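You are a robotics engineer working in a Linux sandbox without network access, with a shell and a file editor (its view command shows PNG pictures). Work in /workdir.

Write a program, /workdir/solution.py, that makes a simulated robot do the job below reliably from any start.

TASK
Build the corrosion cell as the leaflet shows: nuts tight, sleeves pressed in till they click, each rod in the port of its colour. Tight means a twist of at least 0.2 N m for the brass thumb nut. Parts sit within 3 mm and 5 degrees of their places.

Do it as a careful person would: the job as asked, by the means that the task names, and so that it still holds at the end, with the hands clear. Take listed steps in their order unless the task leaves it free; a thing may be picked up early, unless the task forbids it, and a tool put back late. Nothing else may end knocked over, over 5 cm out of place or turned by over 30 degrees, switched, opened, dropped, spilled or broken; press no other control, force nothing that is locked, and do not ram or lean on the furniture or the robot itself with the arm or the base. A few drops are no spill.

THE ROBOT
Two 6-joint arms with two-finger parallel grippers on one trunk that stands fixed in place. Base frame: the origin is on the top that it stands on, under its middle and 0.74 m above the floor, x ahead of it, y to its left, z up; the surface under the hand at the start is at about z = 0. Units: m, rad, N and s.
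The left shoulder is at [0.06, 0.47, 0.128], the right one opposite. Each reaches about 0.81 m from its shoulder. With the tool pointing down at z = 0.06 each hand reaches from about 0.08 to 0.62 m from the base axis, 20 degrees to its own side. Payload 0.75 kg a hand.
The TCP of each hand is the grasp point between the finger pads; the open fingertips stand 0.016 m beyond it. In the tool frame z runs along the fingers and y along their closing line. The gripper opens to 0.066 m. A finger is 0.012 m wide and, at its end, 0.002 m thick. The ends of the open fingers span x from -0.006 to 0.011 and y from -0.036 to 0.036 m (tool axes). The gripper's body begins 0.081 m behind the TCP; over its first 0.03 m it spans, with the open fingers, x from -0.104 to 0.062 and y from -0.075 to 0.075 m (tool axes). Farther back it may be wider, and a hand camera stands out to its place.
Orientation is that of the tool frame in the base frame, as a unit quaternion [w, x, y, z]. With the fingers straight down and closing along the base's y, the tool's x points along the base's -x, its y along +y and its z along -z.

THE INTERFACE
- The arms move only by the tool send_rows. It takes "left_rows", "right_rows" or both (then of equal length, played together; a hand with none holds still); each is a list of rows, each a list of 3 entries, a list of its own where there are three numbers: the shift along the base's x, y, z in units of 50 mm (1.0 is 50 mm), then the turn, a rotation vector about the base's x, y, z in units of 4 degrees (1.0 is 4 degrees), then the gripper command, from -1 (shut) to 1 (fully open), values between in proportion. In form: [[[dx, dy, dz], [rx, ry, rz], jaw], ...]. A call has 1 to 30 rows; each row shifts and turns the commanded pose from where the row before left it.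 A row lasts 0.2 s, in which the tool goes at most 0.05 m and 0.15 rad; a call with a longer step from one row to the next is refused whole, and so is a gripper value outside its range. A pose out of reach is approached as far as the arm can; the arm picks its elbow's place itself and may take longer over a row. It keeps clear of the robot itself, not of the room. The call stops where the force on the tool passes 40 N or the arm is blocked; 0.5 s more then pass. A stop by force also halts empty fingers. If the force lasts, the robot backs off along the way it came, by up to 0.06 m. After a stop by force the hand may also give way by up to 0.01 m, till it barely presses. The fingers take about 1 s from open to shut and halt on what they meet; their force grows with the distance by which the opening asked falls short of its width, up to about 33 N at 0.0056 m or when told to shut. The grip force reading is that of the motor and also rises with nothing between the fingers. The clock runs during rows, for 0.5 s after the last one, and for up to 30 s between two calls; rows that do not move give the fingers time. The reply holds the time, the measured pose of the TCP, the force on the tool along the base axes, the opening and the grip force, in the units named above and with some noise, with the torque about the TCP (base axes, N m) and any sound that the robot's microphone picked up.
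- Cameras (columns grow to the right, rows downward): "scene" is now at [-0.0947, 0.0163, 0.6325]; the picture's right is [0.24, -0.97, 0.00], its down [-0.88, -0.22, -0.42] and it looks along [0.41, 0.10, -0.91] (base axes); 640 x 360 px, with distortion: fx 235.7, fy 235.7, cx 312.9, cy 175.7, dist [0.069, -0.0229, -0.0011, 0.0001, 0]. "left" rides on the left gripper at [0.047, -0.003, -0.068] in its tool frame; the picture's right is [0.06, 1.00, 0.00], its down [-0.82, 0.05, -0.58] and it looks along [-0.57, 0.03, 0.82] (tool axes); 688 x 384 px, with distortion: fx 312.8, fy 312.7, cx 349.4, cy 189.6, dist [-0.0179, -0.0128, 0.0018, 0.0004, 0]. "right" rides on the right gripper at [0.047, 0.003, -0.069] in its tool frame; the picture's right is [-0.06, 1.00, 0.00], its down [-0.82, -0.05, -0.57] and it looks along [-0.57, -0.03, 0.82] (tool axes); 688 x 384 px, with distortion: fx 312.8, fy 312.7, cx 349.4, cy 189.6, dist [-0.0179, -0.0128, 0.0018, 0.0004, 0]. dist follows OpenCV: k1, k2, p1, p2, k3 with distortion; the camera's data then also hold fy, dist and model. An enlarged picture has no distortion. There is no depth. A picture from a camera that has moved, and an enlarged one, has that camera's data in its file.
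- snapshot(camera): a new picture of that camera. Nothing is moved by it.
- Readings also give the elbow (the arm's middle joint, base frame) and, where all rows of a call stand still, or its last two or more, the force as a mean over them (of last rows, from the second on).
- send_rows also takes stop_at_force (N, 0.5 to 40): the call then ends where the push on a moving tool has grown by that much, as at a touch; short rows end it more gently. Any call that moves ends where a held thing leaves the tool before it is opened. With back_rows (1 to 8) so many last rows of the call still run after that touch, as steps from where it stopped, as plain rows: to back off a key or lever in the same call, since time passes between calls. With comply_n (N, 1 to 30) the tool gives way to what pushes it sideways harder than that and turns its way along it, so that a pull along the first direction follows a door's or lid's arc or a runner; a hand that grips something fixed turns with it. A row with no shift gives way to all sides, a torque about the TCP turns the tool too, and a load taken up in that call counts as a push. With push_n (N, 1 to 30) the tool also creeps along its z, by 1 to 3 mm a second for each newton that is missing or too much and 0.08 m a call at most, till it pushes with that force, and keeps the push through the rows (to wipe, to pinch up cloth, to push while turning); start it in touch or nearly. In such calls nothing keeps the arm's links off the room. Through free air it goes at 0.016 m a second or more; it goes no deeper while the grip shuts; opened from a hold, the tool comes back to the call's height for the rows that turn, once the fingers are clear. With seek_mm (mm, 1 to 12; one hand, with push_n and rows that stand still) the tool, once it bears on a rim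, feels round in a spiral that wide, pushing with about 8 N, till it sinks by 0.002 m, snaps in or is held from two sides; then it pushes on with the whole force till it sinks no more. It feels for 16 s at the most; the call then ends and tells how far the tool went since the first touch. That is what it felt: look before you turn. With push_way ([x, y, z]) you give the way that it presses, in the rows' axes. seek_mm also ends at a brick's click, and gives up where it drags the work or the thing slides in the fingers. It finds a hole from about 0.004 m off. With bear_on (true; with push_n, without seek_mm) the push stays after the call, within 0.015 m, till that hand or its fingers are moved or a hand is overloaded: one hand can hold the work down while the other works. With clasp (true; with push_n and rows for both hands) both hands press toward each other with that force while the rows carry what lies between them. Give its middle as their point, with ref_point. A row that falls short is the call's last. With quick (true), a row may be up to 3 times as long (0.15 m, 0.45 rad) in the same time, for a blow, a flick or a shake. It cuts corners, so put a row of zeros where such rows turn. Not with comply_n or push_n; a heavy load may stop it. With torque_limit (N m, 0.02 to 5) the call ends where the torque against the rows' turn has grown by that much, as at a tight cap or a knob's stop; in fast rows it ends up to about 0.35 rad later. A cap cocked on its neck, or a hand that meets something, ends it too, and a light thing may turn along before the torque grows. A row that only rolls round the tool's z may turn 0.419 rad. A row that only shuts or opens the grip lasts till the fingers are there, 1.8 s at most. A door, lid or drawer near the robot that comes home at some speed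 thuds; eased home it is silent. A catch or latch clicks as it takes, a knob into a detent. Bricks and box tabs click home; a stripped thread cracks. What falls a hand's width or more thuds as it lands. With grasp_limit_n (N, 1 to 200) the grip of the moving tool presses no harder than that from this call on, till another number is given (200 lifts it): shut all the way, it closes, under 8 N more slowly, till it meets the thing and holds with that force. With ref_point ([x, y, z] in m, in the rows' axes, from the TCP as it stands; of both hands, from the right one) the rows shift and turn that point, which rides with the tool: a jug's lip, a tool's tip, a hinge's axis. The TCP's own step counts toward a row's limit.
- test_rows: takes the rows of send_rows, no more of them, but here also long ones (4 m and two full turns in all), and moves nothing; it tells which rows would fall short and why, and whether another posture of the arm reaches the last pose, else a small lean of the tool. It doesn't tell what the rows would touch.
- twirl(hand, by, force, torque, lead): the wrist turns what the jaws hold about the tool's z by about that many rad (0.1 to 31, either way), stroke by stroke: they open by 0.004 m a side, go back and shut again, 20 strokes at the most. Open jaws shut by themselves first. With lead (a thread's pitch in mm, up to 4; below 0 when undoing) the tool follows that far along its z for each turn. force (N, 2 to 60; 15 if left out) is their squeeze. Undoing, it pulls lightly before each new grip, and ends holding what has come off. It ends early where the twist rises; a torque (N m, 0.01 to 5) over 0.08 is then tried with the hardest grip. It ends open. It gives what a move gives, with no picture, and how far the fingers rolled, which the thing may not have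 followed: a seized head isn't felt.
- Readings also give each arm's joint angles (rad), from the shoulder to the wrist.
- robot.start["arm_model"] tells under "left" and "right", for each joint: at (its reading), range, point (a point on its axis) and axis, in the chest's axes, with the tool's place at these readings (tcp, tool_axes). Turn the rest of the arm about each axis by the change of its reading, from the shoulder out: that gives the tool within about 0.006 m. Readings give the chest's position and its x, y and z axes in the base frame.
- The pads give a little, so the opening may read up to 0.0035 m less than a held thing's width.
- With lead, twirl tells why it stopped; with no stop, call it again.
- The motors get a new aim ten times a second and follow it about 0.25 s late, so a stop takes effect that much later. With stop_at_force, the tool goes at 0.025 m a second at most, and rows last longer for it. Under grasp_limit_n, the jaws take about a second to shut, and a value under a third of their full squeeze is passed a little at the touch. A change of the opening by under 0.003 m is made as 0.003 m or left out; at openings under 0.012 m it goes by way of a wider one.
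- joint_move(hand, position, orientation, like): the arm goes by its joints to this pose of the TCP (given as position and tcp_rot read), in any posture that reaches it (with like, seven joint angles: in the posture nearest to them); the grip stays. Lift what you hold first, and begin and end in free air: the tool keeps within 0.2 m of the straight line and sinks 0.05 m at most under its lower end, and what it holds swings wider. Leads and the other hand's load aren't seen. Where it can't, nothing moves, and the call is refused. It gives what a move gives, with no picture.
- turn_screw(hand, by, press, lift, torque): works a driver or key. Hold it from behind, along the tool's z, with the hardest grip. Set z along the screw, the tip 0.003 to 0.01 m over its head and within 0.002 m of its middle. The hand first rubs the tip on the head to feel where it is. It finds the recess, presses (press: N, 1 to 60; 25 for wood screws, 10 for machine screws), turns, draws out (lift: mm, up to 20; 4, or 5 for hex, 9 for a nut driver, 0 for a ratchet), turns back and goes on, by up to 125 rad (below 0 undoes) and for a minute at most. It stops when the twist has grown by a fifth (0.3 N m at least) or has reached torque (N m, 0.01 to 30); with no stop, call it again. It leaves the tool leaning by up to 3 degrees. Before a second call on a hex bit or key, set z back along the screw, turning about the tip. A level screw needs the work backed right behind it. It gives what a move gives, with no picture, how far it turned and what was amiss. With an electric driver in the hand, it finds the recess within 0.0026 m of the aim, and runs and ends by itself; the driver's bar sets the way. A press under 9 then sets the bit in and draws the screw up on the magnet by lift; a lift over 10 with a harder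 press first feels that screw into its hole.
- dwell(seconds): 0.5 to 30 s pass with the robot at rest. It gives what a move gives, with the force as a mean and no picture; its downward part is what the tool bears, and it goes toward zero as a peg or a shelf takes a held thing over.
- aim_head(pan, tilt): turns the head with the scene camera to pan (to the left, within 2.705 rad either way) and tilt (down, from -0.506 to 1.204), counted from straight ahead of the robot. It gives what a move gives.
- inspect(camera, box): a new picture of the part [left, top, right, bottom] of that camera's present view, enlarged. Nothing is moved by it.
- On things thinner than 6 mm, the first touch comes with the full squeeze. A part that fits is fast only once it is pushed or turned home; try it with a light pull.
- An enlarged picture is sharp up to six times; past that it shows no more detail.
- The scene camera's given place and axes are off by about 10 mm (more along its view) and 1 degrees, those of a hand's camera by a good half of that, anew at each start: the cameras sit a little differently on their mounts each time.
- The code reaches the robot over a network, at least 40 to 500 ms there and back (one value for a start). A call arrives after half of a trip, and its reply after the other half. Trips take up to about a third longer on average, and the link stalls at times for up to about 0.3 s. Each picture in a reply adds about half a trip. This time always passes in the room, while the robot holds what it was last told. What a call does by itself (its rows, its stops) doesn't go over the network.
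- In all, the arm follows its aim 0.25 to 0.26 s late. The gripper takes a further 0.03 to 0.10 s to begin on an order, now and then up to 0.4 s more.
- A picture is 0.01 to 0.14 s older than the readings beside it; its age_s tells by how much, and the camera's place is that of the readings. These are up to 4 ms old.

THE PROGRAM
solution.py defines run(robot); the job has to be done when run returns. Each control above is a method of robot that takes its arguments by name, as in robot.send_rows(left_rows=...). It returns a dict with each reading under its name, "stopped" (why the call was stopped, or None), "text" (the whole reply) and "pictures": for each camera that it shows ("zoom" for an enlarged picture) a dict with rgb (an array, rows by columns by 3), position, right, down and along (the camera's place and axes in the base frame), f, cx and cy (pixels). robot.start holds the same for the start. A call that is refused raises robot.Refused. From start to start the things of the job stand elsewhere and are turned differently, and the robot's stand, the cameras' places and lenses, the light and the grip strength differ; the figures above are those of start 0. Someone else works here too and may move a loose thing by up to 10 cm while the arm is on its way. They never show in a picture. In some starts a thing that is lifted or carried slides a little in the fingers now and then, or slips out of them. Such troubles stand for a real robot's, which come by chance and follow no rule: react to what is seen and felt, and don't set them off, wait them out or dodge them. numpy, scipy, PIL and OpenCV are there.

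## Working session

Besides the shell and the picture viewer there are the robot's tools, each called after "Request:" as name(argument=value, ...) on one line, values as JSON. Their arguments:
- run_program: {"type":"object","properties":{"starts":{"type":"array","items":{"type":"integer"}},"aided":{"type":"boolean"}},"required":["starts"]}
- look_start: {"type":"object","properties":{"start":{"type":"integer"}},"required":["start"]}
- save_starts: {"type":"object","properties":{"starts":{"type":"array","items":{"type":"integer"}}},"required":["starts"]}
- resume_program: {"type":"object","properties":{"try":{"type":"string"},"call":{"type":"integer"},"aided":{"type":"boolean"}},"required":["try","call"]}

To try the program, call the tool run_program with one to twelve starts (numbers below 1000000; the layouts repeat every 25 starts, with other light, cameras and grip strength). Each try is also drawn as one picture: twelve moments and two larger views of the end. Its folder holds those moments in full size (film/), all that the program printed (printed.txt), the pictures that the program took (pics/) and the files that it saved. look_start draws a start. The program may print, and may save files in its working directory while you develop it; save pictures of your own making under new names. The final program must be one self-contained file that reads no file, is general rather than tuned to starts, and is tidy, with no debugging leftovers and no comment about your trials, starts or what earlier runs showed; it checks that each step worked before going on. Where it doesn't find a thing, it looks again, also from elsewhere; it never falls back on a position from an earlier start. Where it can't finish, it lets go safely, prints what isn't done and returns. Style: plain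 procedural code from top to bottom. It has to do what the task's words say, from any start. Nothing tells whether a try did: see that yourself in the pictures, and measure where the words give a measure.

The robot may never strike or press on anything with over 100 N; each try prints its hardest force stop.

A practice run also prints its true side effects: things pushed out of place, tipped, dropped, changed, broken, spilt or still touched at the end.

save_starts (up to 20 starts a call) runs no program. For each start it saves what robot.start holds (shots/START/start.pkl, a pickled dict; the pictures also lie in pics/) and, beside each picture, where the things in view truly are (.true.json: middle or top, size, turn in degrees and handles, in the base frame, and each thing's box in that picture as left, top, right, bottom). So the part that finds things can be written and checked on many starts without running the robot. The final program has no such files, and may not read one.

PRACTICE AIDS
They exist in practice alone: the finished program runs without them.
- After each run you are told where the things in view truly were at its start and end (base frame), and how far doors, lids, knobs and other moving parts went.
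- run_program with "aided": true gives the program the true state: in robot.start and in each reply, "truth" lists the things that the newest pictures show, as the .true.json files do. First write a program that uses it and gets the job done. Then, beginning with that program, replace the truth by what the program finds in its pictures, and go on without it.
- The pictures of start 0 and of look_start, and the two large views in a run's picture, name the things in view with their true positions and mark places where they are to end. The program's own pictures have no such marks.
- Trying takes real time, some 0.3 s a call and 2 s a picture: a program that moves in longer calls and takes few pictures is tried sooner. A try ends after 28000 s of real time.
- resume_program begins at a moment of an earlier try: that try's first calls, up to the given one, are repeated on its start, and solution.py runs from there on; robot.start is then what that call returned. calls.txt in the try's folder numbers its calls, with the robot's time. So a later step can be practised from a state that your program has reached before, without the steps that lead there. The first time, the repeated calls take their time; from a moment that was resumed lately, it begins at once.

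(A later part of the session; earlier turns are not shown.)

```bash
cd /workdir && cat src/g_handle*
```

```text
# ---------------------------------------------------------------- measuring a part

def shows_colour(view, rod, T):
    """Whether the cap of a rod at T has the colour that it should have."""
    z = HANDLING[rod["kind"]]["height"]
    pixels = project(view, apply(T, lattice(-0.003, 0.003, -0.003, 0.003, z - 0.014, z + 0.002, 0.003)))
    hue, saturation, _ = cv2.cvtColor(sample(view["rgb"], pixels[None]), cv2.COLOR_RGB2HSV)[0].T
    right = (abs((hue - COLOURS[rod["colour"]][0] + 180) % 360 - 180) < 24) & (saturation > 0.18)
    return right.sum() >= 0.3 * in_sight(view, pixels).sum()


def measure(arm, part, radius):
    """Finds a part within a radius of where it is thought to be. Returns its pose, or None."""
    kind, guess = part["kind"], part["pose"]
    view = look(arm, extent(kind, guess, radius))
    if arm["load"] is not None:
        arm["load"]["pose"] = hand_at(arm) @ arm["grip"]
    lean = 0.05 if fallen(guess) else 0.02 if "rod" in kind else 0.01 if kind == "lid" else UPRIGHT
    slot = [([(0, 0, 0, RACK_DEPTH, 0.02)], guess)] if "rod" in kind and not fallen(guess) else []
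    others = screens(arm["things"], part) + slot
    doubt = [0.003, 0.003, 0.0015, lean, lean, 0.05 if kind in KEYED else 0]
    T, share, _ = search_model(view, MODELS[kind], guess, radius, doubt, others)[0]
    note('measure',part['name'],dbg(view,kind,(kind,T),others=others,T=T,guess=part['pose']),fmt(T),'%.2f'%share,'was',fmt(part['pose']),tru(kind,T))
    if share < (0.3 if kind in SURE else 0.45) or "rod" in kind and not shows_colour(view, part, T):
        return None
    return T if "rod" in kind or fallen(guess) else upright(*T[:3, 3], yaw_of(T))


def is_taken(things, part, T):
    """Whether another small part is known to be where this one would be at T."""
    return any(length(head_of(t["kind"], t["pose"]) - head_of(part["kind"], T)) < 0.012 for t in things
               if t is not part and t["kind"] in SMALL and t["pose"] is not None)


def see_lie(arm, part, place):
    """Looks how a small part stands or lies near a place. Returns the evidence for it and its pose, or 0 and None."""
    kind, things, span = part["kind"], arm["things"], 0.07 if "rod" in part["kind"] else 0.025
    view = look(arm, place + lattice(-span, span, -span, span, 0, 0.025, 1))
    others = screens([thing for thing in things if thing is not part], {"pose": pose(place)})
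    weight, T, share = fit_any_way(view, kind, place, 0.014, others)
    note('lie',part['name'],dbg(view,'lie_'+kind,(kind,T),others=others,T=T,p=place),place*1e3,fmt(T),'tilt %.0f evidence %.0f share %.2f'%(tilt_of(T)/DEG,weight,share),tru(kind,T))
    if "rod" in kind:
        weight *= 2 if shows_colour(view, part, T) else 0
    if is_taken(things, part, T) or share < 0.45 or weight < LEAST_EVIDENCE:
        return 0.0, None
    return weight, T if fallen(T) else upright(*T[:3, 3])


def check_lie(arm, part):
    """Makes sure that a small part has not fallen, or lies just as it seemed to."""
    kind, seemed = part["kind"], part["pose"]
    _, T = see_lie(arm, part, np.r_[head_of(kind, seemed)[:2], lowest(kind, seemed)])
    if T is not None and (fallen(T) or fallen(seemed)):
        part["pose"] = T
        if T[:3, 2] @ seemed[:3, 2] < math.cos(15 * DEG):
            raise Trouble("the %s does not lie as it seemed to" % part["name"])


def locate(arm, part, radius):
    """Measures a part anew; one that is not there counts as lost."""
    set_pose(arm["things"], part, measure(arm, part, radius))
    if part["pose"] is None:
        raise Trouble("the %s is not where it was" % part["name"])


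def see_load(arm):
    """Measures how the held part sits in the fingers. Returns how far it has slid since it was last seen."""
    kind, hold = arm["load"]["kind"], arm["hold"]
    view = look(arm, extent(kind, hand_at(arm) @ arm["grip"], 0.008))
    hand, model = hand_at(arm), MODELS[kind]
    pinch = hand @ pose((0, 0, 0.008))
    part = inverse(pinch) @ hand @ arm["grip"]

    def edges_of(T, view):
        points, tangents, _ = outline(model, T @ part, view)
        return apply(part, points), tangents @ part[:3, :3].T

    def fit(slide, swing, lean, droop=0.0):
        doubt = [0.002, 0.001, 0.002, 0.4 * lean + 0.2 * abs(droop), lean, 0.03 if model["radius"] > 0.02 else 0]
        guess = pinch @ pose((0, 0, slide), rot_exp((-droop * np.sign(hold["aside"]), swing, 0)))
        T, share, _ = fit_edges([view], edges_of, guess, doubt, 0.003, model["faint"])
        return share - 0.3 * abs(swing) - 3 * max(0, slide - 0.003), T

    fits = [fit(*start) for start in [(0, 0, 0.006), (0.003, 0, 0.006), (0, 0, 0.05), (0.003, 0, 0.05),
                                      (0, 0.04, 0.05), (0, -0.04, 0.05)]]
    if max(share for share, _ in fits) < 0.55:
        fits += [fit(0.001, 0.12 * k, 0.08) for k in (-3, -2, -1, 1, 2, 3)]
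        fits += [fit(slide, 0, 0.03, droop) for slide in np.arange(0.006, overlap(hold), 0.0035)[:5]
                 for droop in ((0, 0.08, 0.16, 0.24) if hold["aside"] else (0,))]
    share, T = max(fits, key=lambda entry: entry[0])
    note('load',kind,dbg(view,'load_'+kind,(kind,T@part),T=T@part,hand=hand,grip=arm['grip'],width=arm['width'],hold=hold),'%.2f'%share,difference(pinch,T)*[1e3,1e3,1e3,57.3,57.3,57.3],fmt(T@part),tru(kind,T@part))
    if share < (0.3 if kind in SURE else 0.4):
        return 0.0
    arm["grip"] = inverse(hand) @ T @ part
    return length(difference(pinch, T)[:3])


# ---------------------------------------------------------------- choosing grips

HOVER = 0.045       # how far from a part the hand stops to look at it
LOOSE = 0.007       # how far the fingers open to let go
PAD_MIDDLE = 0.002  # along the tool's x


def grasp_pose(T, hold, heading, pitch):
    """The pose of a hand that has this hold on a part at T."""
    R, axis = tool_axes(heading, pitch), T[:3, 2]
    if fallen(T):
        R = rot_exp(np.cross(axis, R[:, 1]) * (axis @ R[:, 1]) * (-1 if hold["lengthwise"] else 1)) @ R
    pinch = apply(T, (0, 0, hold["height"])) + hold["aside"] * R[:, 1]
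    hand = pose(pinch - R @ (PAD_MIDDLE, 0, TIP[2] - hold["depth"]), R)
    tips = apply(hand, FINGER_EDGES[1])[:, 2].min()
    return raised(hand, max(0.0, lowest(hold["kind"], T) + 2 * MM - tips)) if hold["kind"] in SMALL else hand


def backed_off(T, distance):
    return shifted(T, -distance * T[:3, 2])


def pose_cost(arm, poses, opening, around, least=1.5 * MM):
    """How awkward or tight it is to move the hand between these poses; infinite if it cannot be done."""
    postures = [joints_for(arm, T) for T in poses]
    if any(q is None for q in postures) or np.ptp(postures, axis=0).max() > 1.2:
        return math.inf
    balls = hand_points(opening)
    gap = min(clearance(arm["side"], q, T, balls, around) for q, T in zip(postures, poses))
    return math.inf if gap < least else max(map(strain, postures)) + 0.01 / min(gap - least + 0.0025, 0.03)


def pick_cost(arm, hold, T, around):
    return pose_cost(arm, [T, backed_off(T, HOVER), raised(T, hold["lift"])], hold["opening"], around)


def place_cost(arm, hold, T, around, least=-0.5 * MM):
    askew = abs(T[2, 1])
    if T[2, 2] > -0.35 or askew > 0.2:
        return math.inf
    return 5 * askew + pose_cost(arm, [T, raised(T, hold["rise"])], hold["width"] + LOOSE, around, least)


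def repeat_cost(arm, part, heading):
    """What it costs to try a grip again that is like earlier ones on the same part."""
    return 0.7 * sum(side == arm["side"] and abs(wrap(h - heading)) < 0.5 for side, h in part["tried"])


def plan_grasp(arms, part, seat):
    """The best arm, and hold, heading and pitch, to take a part such that it can then be put on its seat."""
    kind, turn = part["kind"], yaw_of(seat) - yaw_of(part["pose"])
    around, liked = obstacles(arms[0]["things"], [part]), 15 * DEG if "rod" in kind else 0.0
    best = (math.inf, None, None)
    for pitch in sorted(np.arange(-4, 10) * 5 * DEG, key=lambda pitch: abs(pitch - liked - 0.01)):
        extra = 3 * abs(pitch - liked) + 12 * max(0, pitch - 20 * DEG)
        for arm in arms if extra + 0.6 < best[0] else ():
            for hold in usual_holds(kind):
                places = [place_cost(arm, hold, grasp_pose(seat, hold, h + turn, pitch), around) for h in HEADINGS]
                for heading, place in zip(HEADINGS, places if kind in KEYED else [min(places)] * len(places)):
                    if extra + place < best[0]:
                        T = grasp_pose(part["pose"], hold, heading, pitch)
                        cost = extra + place + pick_cost(arm, hold, T, around) + repeat_cost(arm, part, heading)
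                        best = (cost, arm, (hold, heading, pitch)) if cost < best[0] else best
    return best


def aslant_cost(arm, hold, T, around, least=0.0):
    return hold["cost"] + pose_cost(arm, [T, backed_off(T, HOVER)], hold["opening"], around, least)


def plan_righting(arms, part, targets, holds):
    """The best arm, and hold, heading and pitch, to take a part however it lies, and the target to bring it to."""
    T, around = part["pose"], obstacles(arms[0]["things"], [part])
    along = abs(np.array([tool_axes(heading)[:, 1] for heading in HEADINGS]) @ T[:3, 2])
    hows = [(hold, heading, pitch) for hold in holds for pitch in np.arange(-11, 12) * 5 * DEG
            for heading in HEADINGS[along > 0.98 if hold["lengthwise"] else along < 0.09]]
    picks = [(aslant_cost(arm, how[0], grasp_pose(T, *how), around) + repeat_cost(arm, part, how[1]), arm, how)
             for arm in arms for how in hows]
    best, considered = (math.inf, None, None, None), set()
    for cost, arm, how in sorted(picks, key=lambda entry: entry[0]):
        grip = inverse(grasp_pose(T, *how)) @ T
        manner = (arm["side"], how[0]["height"], round(math.atan2(grip[0, 2], grip[2, 2]) / (5 * DEG)))
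        for target in targets if cost + 0.3 < best[0] and manner not in considered else ():
            total = cost + min(place_cost(arm, how[0], target @ upright(0, 0, 0, turn) @ inverse(grip), around)
                               for turn in HEADINGS)
            best = (total, arm, how, target) if total < best[0] else best
        considered.add(manner)
    return best


def turned_to_suit(arm, seat):
    """The seat, turned about its axis as suits the arm best unless the held part is keyed."""
    part, around = arm["load"], obstacles(arm["things"], [arm["load"]])
    turns = [upright(0, 0, 0, turn) for turn in np.arange(1 if part["kind"] in KEYED else 72) * 5 * DEG]
    for least in (-0.5 * MM, -4 * MM):
        costs = [place_cost(arm, arm["hold"], seat @ turn @ inverse(arm["grip"]), around, least) for turn in turns]
        if min(costs) < math.inf:
            return turns[int(np.argmin(costs))]
    raise Trouble("the %s cannot be put in its place as it is held" % part["name"])


# ---------------------------------------------------------------- taking hold

def close_in(arm, T):
    """Brings the hand from its hover onto a pose."""
    glide(arm, backed_off(T, 0.025))
    glide(arm, T, 0.008)
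    settle(arm, T, 1.2 * MM, 1.2 * MM)
    note('closed in',fmt(inverse(T)@hand_at(arm)))
    if length((hand_at(arm) - T)[:3, 3]) > 0.004:
        raise Trouble("the %s hand does not get to its place" % arm["side"])


def grips(arm):
    return -0.0045 < arm["width"] - arm["hold"]["width"] < 0.003 and arm["width"] > 0.0018


def pick(arm, part, how, aslant=False):
    """Takes a part and lifts it, straight up or back along the fingers."""
    hold, heading, _ = how
    arm["hold"], arm["opening"] = hold, hold["opening"]
    part["tried"].append((arm["side"], heading))
    travel(arm, backed_off(grasp_pose(part["pose"], *how), HOVER))
    if part["kind"] in ("nut", "sleeve") or fallen(part["pose"]):
        check_lie(arm, part)
    locate(arm, part, 0.012)
    T = grasp_pose(part["pose"], *how)
    if aslant_cost(arm, hold, T, obstacles(arm["things"], [part]), -4 * MM) == math.inf:
        raise Trouble("there is less room round the %s than there seemed to be" % part["name"])
    close_in(arm, T)
    if not fallen(part["pose"]):
        locate(arm, part, 0.003)
    shut(arm)
    note('closed',arm['width'],arm['reply'][arm['side']+'_grip_force'])
    if not grips(arm):
        raise Trouble("the %s was missed" % part["name"])
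    arm["load"], arm["grip"], part["home"] = part, inverse(hand_at(arm)) @ part["pose"], part["pose"]
    if aslant:
        glide(arm, raised(backed_off(hand_at(arm), HOVER), 0.01), 0.01)
    else:
        lift(arm, hold["lift"])
    learn_sag(arm, 1.0)
    if not grips(arm):
        raise Trouble("the %s slipped out" % part["name"])
    if see_load(arm) > 0.6 * overlap(hold):
        raise Trouble("the %s has slid far in the fingers" % part["name"])


# ---------------------------------------------------------------- putting down

def foot_at(arm, q=None):
    """The place of the held part's foot, or of the empty hand."""
    return (hand_at(arm, q) @ (np.eye(4) if arm["load"] is None else arm["grip"]))[:3, 3]


def levers(arm, q):
    """How the held part's foot, or the empty hand, moves as each joint turns."""
    return np.array([foot_at(arm, q + 0.001 * joint) - foot_at(arm, q) for joint in np.eye(6)]) / 0.001


def dipped(arm, q, depth):
    """The posture q lowered at the shoulder alone, which moves things at its own height straight down."""
    return q + SHOULDER_JOINT * depth / length((foot_at(arm, q) - SHOULDER[arm["side"]])[:2])


def dip(arm, depth, step=0.003):
    """Lowers the hand at the shoulder alone."""
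    start, n = arm["aim"].copy(), math.ceil(depth / step)
    start[1] = arm["q"][1]
    path = [dipped(arm, start, depth * t) for t in np.arange(n + 1) / n]
    play_freely(arm, [q + SHOULDER_JOINT * friction(start) for q in path + path[-1:]] + path[-1:])


def rub_in(arm, mouth, depth):
    """Presses lightly at the shoulder while waist and wrist circle, so that a part on the rim of its seat drops in."""
    start = arm["aim"].copy()
    start[1] = arm["q"][1]
    end, band = dipped(arm, start, depth), friction(start)
    moves, miss = levers(arm, start)[[0, 4], :2], (foot_at(arm) - mouth[:3, 3])[:2]
    end[[0, 4]] -= np.linalg.lstsq(moves.T, miss * (1 - MM / max(length(miss), MM)), rcond=0.1)[0]
    radii = np.interp(np.arange(20), (0, 7, 13, 19), (1, 2.5, 2.5, 0)) * MM
    path = [end + (math.cos(a) * (band[0] + r / length(moves[0])), band[1], 0, 0,
                   math.sin(a) * (band[4] + r / max(length(moves[1]), 0.15)), 0)
            for a, r in zip(np.arange(20) * math.pi / 3, radii)]
    play_freely(arm, path + [end + SHOULDER_JOINT * band, end])


def come_down(arm, goal):
    """Shakes the joints to the middle of their friction just above a posture, and lowers the shoulder onto it."""
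    band, above = friction(goal) + 0.0015, dipped(arm, goal, -0.004)
    play_freely(arm, [above + band * (a, -abs(a) - 0.5, a, a, a, a) for a in DITHER[2:]]
                + [goal + SHOULDER_JOINT * band] * 2 + [goal])


def line_up(arm, mouth):
    """Brings the held part to rest a little above the mouth of its seat, such that the shoulder can lower it in."""
    for attempt in range(8):
        come_down(arm, dipped(arm, need_joints(arm, mouth @ inverse(arm["grip"])), -0.005 if attempt else -0.008))
        if attempt == 0:
            see_load(arm)
        else:
            look(arm)
        height = foot_at(arm)[2] - mouth[2, 3]
        miss = (foot_at(arm, dipped(arm, arm["q"], height)) - mouth[:3, 3])[:2]
        note('line_up',miss*1e3,'%.1f'%(height*1e3),(arm['q']-arm['aim'])*1e3)
        if length(miss) < (0.45 + 0.08 * attempt) * MM and height > 0.5 * MM:
            return
        learn_sag(arm, 0.8 if attempt == 0 else 0.4)


def sink(arm, T):
    """Lowers the hand straight toward T, against whatever it meets."""
    play_freely(arm, against_friction(arm["aim"], straight_path(arm, hand_at(arm, arm["aim"]), T, 0.005)))
    note('sink',(hand_at(arm)[:3,3]-T[:3,3])*1e3,arm['force'],arm['width'])


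def enter(arm, mouth, depth):
    """Brings the held part this deep, and upright, into the mouth of its seat."""
    above = lambda: foot_at(arm)[2] - mouth[2, 3]
    leans = lambda: tilt_of(inverse(mouth) @ hand_at(arm) @ arm["grip"]) > 6 * DEG
    for _ in range(3):
        if above() < 0.002:
            lift(arm, 0.008 - above())
        glide(arm, raised(mouth, 0.012) @ inverse(arm["grip"]))
        line_up(arm, mouth)
        dip(arm, above() + depth + 0.001)
        note('dipped to %.1f of %.1f'%(above()*1e3,-depth*1e3),(foot_at(arm)-mouth[:3,3])*1e3,arm['force'])
        for press in (0.006, 0.009):
            if -0.6 * depth < above() < 2.5 * MM and not leans():
                rub_in(arm, mouth, press)
                see_load(arm)
                note('rubbed to %.1f'%(above()*1e3),(foot_at(arm)-mouth[:3,3])*1e3,arm['force'])
        if above() < -0.55 * depth and not leans():
            return
    raise Trouble("the %s does not enter its seat" % arm["load"]["name"])


def lower(arm, seat, entry, rest):
    """Lowers the held part into a seat that it enters at one height and comes to rest in at another.

    A nut or a sleeve fits its seat closely and so shows how far the arm is off, which is allowed for from then on.
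    """
    height = lambda: foot_at(arm)[2] - seat[2, 3]
    seat = shifted(seat, arm["drift"])
    enter(arm, raised(seat, entry), min(entry - rest, 0.01))
    if arm["load"]["kind"] in ("nut", "sleeve") and seat[2, 3] > 0.05:
        arm["drift"] = np.clip(arm["drift"] + 0.5 * (foot_at(arm) - seat[:3, 3]) * (1, 1, 0), -1.3 * MM, 1.3 * MM)
    for attempt in range(2):
        if attempt:
            glide(arm, raised(seat, height()) @ inverse(arm["grip"]))
            rub_in(arm, seat, 0.007)
            note('rubbed past to %.1f'%(height()*1e3))
        for beyond in (0.002, 0.006, 0.011):
            if height() > rest + 1.2 * MM:
                sink(arm, raised(seat, rest - beyond) @ inverse(arm["grip"]))
        if height() > rest + 3.5 * MM:
            see_load(arm)
        note('lowered to %.1f'%(height()*1e3),(foot_at(arm)-seat[:3,3])*1e3,'drift',arm['drift']*1e3)
        if height() < rest + 3.5 * MM:
            return
    raise Trouble("the %s sticks above its seat" % arm["load"]["name"])


def let_go(arm):
    """Eases the push without pulling at the part, opens the fingers and rises."""
    part = arm["load"]
    part["pose"] = hand_at(arm) @ arm["grip"]
    play_freely(arm, [dipped(arm, arm["q"], 0.002)] * 2)
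    set_opening(arm, arm["hold"]["width"] + LOOSE)
    arm["load"] = None
    lift(arm, 0.05)


def set_down(arm, place):
    """Puts the held part on the bench, or stands a rod in its slot of the rack."""
    part = arm["load"]
    place = place if fallen(place) else upright(*place[:3, 3], yaw_of(place))
    travel(arm, raised(place, arm["hold"]["lift"]) @ inverse(arm["grip"]))
    if "rod" in part["kind"] and not fallen(place):
        lower(arm, place, RACK_DEPTH, 0.0)
    else:
        see_load(arm)
        T = raised(place, 0.008) @ inverse(arm["grip"])
        glide(arm, T)
        settle(arm, T, 2 * MM, 3 * MM)
        dip(arm, foot_at(arm)[2] - place[2, 3] + 0.004)
        note('set down',(foot_at(arm)-place[:3,3])*1e3,arm['force'])
    let_go(arm)
    part["pose"] = place


def set_down_here(arm):
    """Lowers the held part onto whatever is under it, and lets go."""
    T = hand_at(arm, arm["aim"])
    play(arm, straight_path(arm, T, raised(T, -foot_at(arm)[2] - 0.003), 0.005), stop_at_force=6)
    let_go(arm)


def back_off(arm):
    """Frees a hand after trouble: it puts back what it still holds, and rises."""
    part = arm["load"]
    if part is not None and not grips(arm):
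        part["pose"] = arm["load"] = None
    if arm["load"] is not None:
        lift(arm, arm["hold"]["rise"] if foot_at(arm)[2] < 0.13 else 0.02)
        see_load(arm)
        set_down(arm, part["home"])
    elif not arm["parked"]:
        set_opening(arm, min(FULL_OPENING, max(arm["opening"], arm["width"] + LOOSE)))
        lift(arm, 0.05)
```

```bash
cd /workdir && cat src/i_steps* src/z_main*
```

```text
# ---------------------------------------------------------------- putting a part in its place

def look_at_cell(arm, heading=0.0):
    """Views the cell from above and measures where it stands."""
    mark = cell_mark(arm["things"])
    travel(arm, viewpoint(arm, apply(the(arm["things"], "stand")["pose"], (0, 0, 0.08)), 0.24, heading))
    locate(arm, mark, 0.012)


def check_seated(arm, part, seat):
    """Looks whether a part that was let go sits on its seat, and if so makes it part of the cell."""
    things, kind = arm["things"], part["kind"]
    stand, pinch = the(things, "stand"), (0, 0, HANDLING[kind]["height"])
    for heading in (None, 0.0, 1.6)[1 if MODELS[kind]["radius"] > 0.02 else 0:]:
        part["pose"] = stand["pose"] @ seat
        if heading is not None:
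            travel(arm, viewpoint(arm, apply(part["pose"], pinch), 0.2, heading))
        if kind != "lid":
            locate(arm, cell_mark(things), 0.008)
        part["pose"] = stand["pose"] @ seat
        T = measure(arm, part, 0.008)
        if T is not None:
            error = apply(T, pinch) - apply(part["pose"], pinch)
            note('seated',part['name'],error*1e3)
            if length(error[:2]) < 3 * MM and abs(error[2]) < 3 * MM:
                x, y, _ = apply(inverse(part["pose"]), T[:3, 3])
                part["seat"] = seat @ pose((x, y, 0)) if kind == "jar" else seat
                return
    part["pose"] = T
    raise Trouble("the %s does not sit in its place" % part["name"])


def install(arm, part, how, seat):
    """Takes a loose part and puts it on its seat, which is given in the stand's frame."""
    things, kind = arm["things"], part["kind"]
    stand, handling = the(things, "stand"), HANDLING[kind]
    if kind == "lid":
        look_at_cell(arm)
    pick(arm, part, how, aslant=fallen(part["pose"]))
    seat = seat @ turned_to_suit(arm, stand["pose"] @ seat)
    travel(arm, raised(stand["pose"] @ seat, handling["rise"]) @ inverse(arm["grip"]))
    see_load(arm)
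    if kind != "lid":
        locate(arm, cell_mark(things), 0.012)
    before = clicks(arm)
    lower(arm, stand["pose"] @ seat, handling["entry"], handling["rest"])
    if kind == "sleeve" and how[2] < 7 * DEG:
        press(arm, stand["pose"] @ seat @ inverse(arm["grip"]), before)
    let_go(arm)
    part["fast"] = clicks(arm) > before if kind == "sleeve" else kind != "nut"
    if clicks(arm) < before:
        in_port(things, "sleeve", seat)["fast"] = False
    check_seated(arm, part, raised(seat, 0.0 if part["fast"] else handling["rest"]))


def in_turn(job, parts, seats):
    """The parts, led by the one for the first of the seats, chosen such that one hand reaches each part and its seat."""
    cell = the(job["things"], "stand")["pose"]
    costs = [[min(max(0, reach_of(arm, part["pose"]) - 0.5) ** 2 + 3 * max(0, reach_of(arm, cell @ seat) - 0.5) ** 2
                  for arm in job["arms"]) for part in parts] for seat in seats]
    return [parts[i] for i in linear_sum_assignment(costs)[1]]


def free_places(job, part, room):
    """Places on the bench, well apart, with this much room for a part; those that both hands reach come first."""
    points, places = lattice(0.12, 0.48, -0.36, 0.36, 0, 0, 0.03), []
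    points = points[distances(points + 0.01 * UP, obstacles(job["things"], [part])) > room]
    for point in sorted(points, key=lambda p: max(reach_of(arm, pose(p)) for arm in job["arms"])):
        places += [point] if all(length(point - place) > 0.1 for place in places) else []
    return places


def bring_nearer(job, part, seat):
    """Moves a part to a free place on the bench from which it can be brought to its seat. Returns whether it could."""
    arms = job["arms"]
    for point in free_places(job, part, MODELS[part["kind"]]["radius"] + 0.025)[:6]:
        place = upright(*point, yaw_of(part["pose"]))
        cost, arm, how = plan_grasp(arms, part, place)
        if cost < math.inf and plan_grasp(arms, dict(part, pose=place, tried=[]), seat)[0] < math.inf:
            note('PLAN','NEARER',arm['side'],np.array(how[1:])/DEG,cost,fmt(place))
            pick(arm, part, how)
            set_down(arm, place @ turned_to_suit(arm, place))
            part["tried"] = []
            return True
    return False


def handy_lies(job, part, places):
    """Poses in which a small part can be laid on one of these places such that a hand can stand it up from there."""
    kind, hold, around, lies = part["kind"], HANDLING[part["kind"]], obstacles(job["things"], [part]), []
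    for place in places:
        costs = []
        for heading in HEADINGS[::2]:
            T = resting(kind, rot_z(heading) @ rot_y(math.pi / 2), place)
            if distances(load_points(kind, T)[:, :3], around).min() > 0.015:
                hands = [grasp_pose(T, hold, heading, -0.75), grasp_pose(T, hold, heading + math.pi, 0.75)]
                costs.append((min(aslant_cost(arm, hold, hand, around) for arm in job["arms"] for hand in hands), T))
        lies += [T for cost, T in costs if cost < min(cost for cost, _ in costs) + 1]
    return lies


def rescue(job, part):
    """Moves a small part that has fallen or is hard to get at to a free place. Returns whether it could.

    The part is stood up if the hand can turn that far, else laid down or left on its head. A rod is always laid down.
    """
    kind, places = part["kind"], (free_places(job, part, 0.07) + free_places(job, part, 0.04))[:5]
    for tilt in (90,) if "rod" in kind else (0, 90, 180):
        targets = handy_lies(job, part, places) if tilt == 90 else [resting(kind, rot_y(tilt * DEG), p) for p in places]
        cost, arm, how, target = plan_righting(job["arms"], part, targets, usual_holds(kind) + other_holds(kind))
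        note('PLAN','RESCUE',part['name'],fmt(part['pose']),cost,arm and (arm['side'],how[0]["height"],np.array(how[1:])/DEG,fmt(target)))
        if cost < math.inf:
            pick(arm, part, how, aslant=True)
            part["home"], part["tried"] = target @ turned_to_suit(arm, target), []
            set_down(arm, part["home"])
            return True
    return False


def plan_install(arms, part, seat):
    """The cost of bringing a part straight to its seat, the arm for it and its grip."""
    if not fallen(part["pose"]):
        return plan_grasp(arms, part, seat)
    return plan_righting(arms, part, [seat], usual_holds(part["kind"]) if "rod" in part["kind"] else [])[:3]


def make_handier(job, part, seat):
    """Moves a part that no hand can bring straight to its seat. Returns whether it could."""
    if fallen(part["pose"]):
        return rescue(job, part)
    return "rod" not in part["kind"] and (bring_nearer(job, part, seat) or part["kind"] in SMALL and rescue(job, part))


def install_next(job, name, seats):
    """Puts one of the loose parts of this name on the first of the seats that are left for them."""
    things = job["things"]
    find(job, things)
    parts = in_turn(job, [thing for thing in things if thing["name"] == name and thing["seat"] is None], seats)
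    seat, leaflet = the(things, "stand")["pose"] @ seats[0], the(things, "leaflet")
    on_the_cell = [part for part in parts if lowest(part["kind"], part["pose"]) > 0.08]
    parts = on_the_cell or parts
    for _ in range(5):
        for part in parts:
            cost, arm, how = plan_install(job["arms"], part, seat)
            note('PLAN',part['name'],arm and arm['side'],how and np.array(how[1:])/DEG,cost)
            if cost < math.inf:
                return install(arm, part, how, seats[0])
        if not any(make_handier(job, part, seat) for part in parts):
            if leaflet["doubt"] < 0:
                break
            leaflet["doubt"] = -SPARE
    for part in parts:
        part["pose"] = None
    raise Trouble("no hand can bring the %s to its place" % name)


# ---------------------------------------------------------------- working on a part in the cell

def upright_hand(job, part, opening, pose_of, turns):
    """The arm, and heading and pitch, with which a hand works on a part of the cell as nearly upright as can be."""
    around, options = obstacles(job["things"], [part]), []
    for arm in job["arms"]:
        for pitch in np.arange(9) * 1.5 * DEG:
            for heading in bearing(arm["side"], part["pose"][:3, 3]) + np.array(turns):
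                T = pose_of(part, heading, pitch)
                cost = pose_cost(arm, [T, backed_off(T, HOVER)], opening, around)
                options.append((cost + 12 * pitch, len(options), arm, heading, pitch))
    cost, _, arm, heading, pitch = min(options)
    note('UPRIGHT',part['name'],arm['side'],heading/DEG,pitch/DEG,cost)
    if cost == math.inf:
        raise Trouble("no hand reaches the %s in its place" % part["name"])
    return arm, heading, pitch


def hover_over(job, part, opening, pose_of, turns):
    """Brings a hand over a part of the cell, measures the cell, and returns the arm, its heading and its pitch."""
    find(job, job["things"])
    arm, heading, pitch = upright_hand(job, part, opening, pose_of, turns)
    arm["opening"] = opening
    travel(arm, backed_off(pose_of(part, heading, pitch), HOVER))
    locate(arm, cell_mark(job["things"]), 0.012)
    return arm, heading, pitch


# ---------------------------------------------------------------- the sleeves

# The height, on each part, of the face that the fingertips press on, and their opening for it.
PRESSING = {"sleeve": (0.0225, 0.0125), "rod": (0.113, 0.008), "long rod": (0.131, 0.008)}


def in_port(things, kind, seat):
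    """The sleeve or rod that sits on the axis of a seat, or None."""
    return next((t for t in things if kind in t["kind"] and t["seat"] is not None and apart(t["seat"], seat) < 0.01), None)


def press(arm, T, before):
    """Pushes straight down, ever harder, till one more click is heard or the hand sinks past T."""
    start = arm["q"].copy()
    for force in np.arange(9, 39, 3):
        if clicks(arm) > before or hand_at(arm)[2, 3] < T[2, 3] - 0.003 or length(arm["force"]) > 36:
            return
        if play(arm, [start - force * levers(arm, start)[:, 2] / STIFFNESS] * 2):
            return
        note('press',force,(hand_at(arm)[:3,3]-T[:3,3])*1e3,arm['force'],arm['width'])


def fingertips_on(part, heading, pitch):
    R = tool_axes(heading, pitch)
    return pose(apply(part["pose"], (0, 0, PRESSING[part["kind"]][0])) - R @ TIP, R)


def press_home(job, sleeve):
    """Presses with the fingertips on a sleeve that stands in its port, or on the cap of the rod in it."""
    part = in_port(job["things"], "rod", sleeve["seat"]) or sleeve
    arm, heading, pitch = hover_over(job, part, PRESSING[part["kind"]][1], fingertips_on, HEADINGS)
    T, before = fingertips_on(part, heading, pitch), clicks(arm)
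    close_in(arm, raised(T, 0.005 if part is sleeve else 0.013))
    dip(arm, hand_at(arm)[2, 3] - T[2, 3] + 0.002)
    press(arm, T, before)
    glide(arm, hand_at(arm))
    lift(arm, 0.05)
    if clicks(arm) > before:
        sleeve["fast"] = True


# ---------------------------------------------------------------- the nuts

LEAD = 1.25 * MM / (2 * math.pi)    # the thread's way for each rad
SNUG, TIGHT, FIRM = 0.1, 0.22, 0.3      # twists in N m; the task asks for 0.2
NUT_OPENING = 0.037


def on_nut(nut, heading, pitch):
    return grasp_pose(nut["pose"], HANDLING["nut"], heading, pitch) @ pose((PAD_MIDDLE, 0, 0))


def nut_height(nut):
    return nut["seat"][2, 3] - NUT_SEAT * MM


def set_nut_height(things, nut, height):
    nut["seat"] = raised(nut["seat"], float(np.clip(height, 0, HANDLING["nut"]["rest"])) - nut_height(nut))
    nut["pose"] = the(things, "stand")["pose"] @ nut["seat"]


def surround_nut(job, nut):
    """Puts open fingers round a nut on its stud. Returns the arm and the angles between which its hand can roll."""
    arm, heading, pitch = hover_over(job, nut, NUT_OPENING + 0.003, on_nut, [0.0])
    arm["hold"] = HANDLING["nut"]
    close_in(arm, on_nut(nut, heading, pitch))
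    around, balls, span = obstacles(job["things"], [nut]), hand_points(NUT_OPENING), []
    for sign in (-1, 1):
        postures = [np.r_[arm["aim"][:5], sign * a] for a in np.arange(0.5, 2.65, 0.15)]
        free = [clearance(arm["side"], q, hand_at(arm, q), balls[len(FINGER_POINTS) * 2:], around) > 0.012 for q in postures]
        span.append(postures[max(0, (free + [False]).index(False) - 1)][5])
    note('span',span)
    return arm, span


def regrip(arm, nut, angle, force):
    """Lets go of the nut, rolls back to an angle, follows the nut down and grips it again."""
    set_opening(arm, NUT_OPENING)
    stopped = roll(arm, angle)
    for attempt in range(3):
        above = hand_at(arm)[2, 3] - on_nut(nut, 0.0, 0.0)[2, 3]
        if above > (1.2 + attempt) * MM and not stopped:
            learn_sag(arm, 1.0 if attempt else 0.0)
            dip(arm, above - 0.3 * MM)
    shut(arm, force)
    note('regrip',(hand_at(arm)[:3,3]-on_nut(nut,0,0)[:3,3])*1e3,arm['width'],arm['reply'][arm['side']+'_grip_force'])
    if stopped or not grips(arm):
        raise Trouble("the fingers lost a nut")


def turn_nut(arm, nut, angle, step, **limit):
    """Rolls the gripped nut on by an angle. Returns whether the twist reached the limit on the way."""
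    start, height = arm["q"][5], nut_height(nut)
    set_nut_height(arm["things"], nut, height - angle * LEAD)
    stopped = roll(arm, arm["aim"][5] + angle, step, **limit)
    note('turned %.2f of %.2f'%(arm['q'][5]-start,angle),limit,'lag %.1f torque %.2f'%((arm['aim'][5]-arm['q'][5])*1e3,arm['reply'][arm['side']+'_ft_torque'][2]),arm['force'],(hand_at(arm)[:3,3]-on_nut(nut,0,0)[:3,3])*1e3)
    set_nut_height(arm["things"], nut, height - (arm["q"][5] - start) * LEAD)
    if not grips(arm) or stopped and "torque" not in stopped:
        raise Trouble("the fingers lost a nut")
    return bool(stopped)


def leave_nut(arm):
    set_opening(arm, NUT_OPENING)
    lift(arm, 0.05)


def run_down(job, nut):
    """Spins a nut down, with a light grip, till it is a little above the lid, which one nut alone would tilt."""
    arm, (low, high) = surround_nut(job, nut)
    while nut_height(nut) > 1.4 * MM:
        angle = min(high - low, (nut_height(nut) - 1.2 * MM) / LEAD)
        regrip(arm, nut, max(low, min(-angle / 2, high - angle)), 14)
        turn_nut(arm, nut, angle, 0.4)
    leave_nut(arm)


def snug_down(job, nut):
    """Turns a nut till it bears on the lid."""
    arm, (low, high) = surround_nut(job, nut)
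    for _ in range(math.ceil(30 / (high - low))):
        regrip(arm, nut, low, 200)
        if turn_nut(arm, nut, high - low, 0.3, torque_limit=SNUG):
            return leave_nut(arm)
    raise Trouble("a nut does not come down on the lid")


def tighten(job, nut):
    """Turns a nut in short strokes, since slipping fingers drag the cell, till it is tight, and then a little more."""
    arm, _ = surround_nut(job, nut)
    for _ in range(12):
        regrip(arm, nut, -0.5, 200)
        if turn_nut(arm, nut, 0.8, 0.1, torque_limit=TIGHT):
            nut["fast"] = True
            turn_nut(arm, nut, 0.45, 0.08, torque_limit=FIRM)
            return leave_nut(arm)
    raise Trouble("a nut does not get tight")
# ---------------------------------------------------------------- the job

def persist(job, step, *arguments, tries=5):
    """Carries out a step; after trouble it frees the hands and begins the step again."""
    for attempt in range(tries):
        try:
            for arm in job["arms"] if attempt else ():
                back_off(arm)
            note('STEP',step.__name__,[a for a in arguments if isinstance(a,str)],checkpoint(job))
            return step(job, *arguments)
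        except (Trouble, job["robot"].Refused) as trouble:
            note('TROUBLE',trouble,trouble_picture(job))
            print("Trouble:", trouble)
    raise Trouble("a step failed %d times" % tries)


def install_all(job, name, places):
    """Puts the parts of a name on their seats, given in mm in the stand's frame."""
    seats = [pose(np.array(place) * MM) for place in places]
    for done in range(len(seats) - sum(t["name"] == name and t["seat"] is None for t in job["things"]), len(seats)):
        persist(job, install_next, name, seats[done:], tries=10)


def press_sleeves(job):
    """Presses on the sleeves, on those in doubt first, till there has been a click for every one."""
    sleeves, arm = [thing for thing in job["things"] if thing["kind"] == "sleeve"], job["arms"][0]
    for also_fast in (False, False, True):
        for sleeve in sleeves:
            if clicks(arm) < len(sleeves) and (also_fast or not sleeve["fast"]):
                persist(job, press_home, sleeve, tries=3)
    for sleeve in sleeves:
        sleeve["fast"] = sleeve["fast"] or clicks(arm) >= len(sleeves)


def build_cell(job):
    """The leaflet's steps, in their order."""
    things = job["things"]
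    of_kind = lambda kind: [thing for thing in things if thing["kind"] == kind]
    install_all(job, "jar", [(0, 0, JAR_SEAT)])
    install_all(job, "gasket", [(*the(things, "jar")["seat"][:2, 3] / MM, GASKET_SEAT)])
    install_all(job, "lid", [(0, 0, LID_SEAT)])

    install_all(job, "nut", [(x, y, NUT_SEAT) for x, y in STUDS])
    if len(loose(things, "sleeve")) == len(PORTS):
        for step in (run_down, snug_down, tighten):
            for nut in of_kind("nut"):
                persist(job, step, nut, tries=3)

    install_all(job, "sleeve", [(x, y, LID_SEAT + z - SPIGOT) for _, (x, y, z) in PORTS[::-1]])
    press_sleeves(job)

    for colour in dict(PORTS):
        install_all(job, colour + " rod", [(x, y, ROD_SEAT) for c, (x, y, _) in PORTS if c == colour])
    press_sleeves(job)


def new_job(robot):
    things, sounds = new_things(), []
    right, left = (new_arm(robot, side, things, sounds) for side in ("right", "left"))
    right["other"], left["other"] = left, right
    return {"robot": robot, "things": things, "arms": [right, left], "eye": np.eye(4),
            "tint": tint_of(robot.start["pictures"]["scene"])}


def clear_the_view(job):
    """Lifts the hands well over the bench, of which nothing is known yet, and turns the head toward it."""
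    for arm in job["arms"]:
        if hand_at(arm)[2, 3] < 0.3:
            play_freely(arm, [arm["aim"] - SHOULDER_JOINT * a for a in (0.1, 0.2, 0.3)])
        park(arm)
    job["robot"].aim_head(pan=0.0, tilt=1.0)


def clear_the_hands(job):
    """Puts back what a hand still holds, and lifts the hands away."""
    for arm in job["arms"]:
        if arm["load"] is not None:
            back_off(arm)
        park(arm)


def free_the_hands(job):
    """The last resort for a hand that cannot put its load back."""
    for arm in job["arms"]:
        if arm["load"] is not None:
            set_down_here(arm)
        park(arm)


def run(robot):
    job = new_job(robot)
    try:
        persist(job, clear_the_view)
        persist(job, calibrate_all)
        build_cell(job)
    except Trouble as trouble:
        print("Stopped:", trouble)
    for step, tries in ((clear_the_hands, 3), (free_the_hands, 1)):
        try:
            persist(job, step, tries=tries)
            break
        except Trouble as trouble:
            print("Stopped:", trouble)
    else:
        print("The hands are not clear.")
    parts = [thing for thing in job["things"] if thing["kind"] in HANDLING]
    undone = [part["name"] + (" not in place" if part["seat"] is None else " not fast")
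              for part in parts if part["seat"] is None or not part["fast"]]
    print("Not done: " + ", ".join(undone) if undone else "The cell is built.")
```

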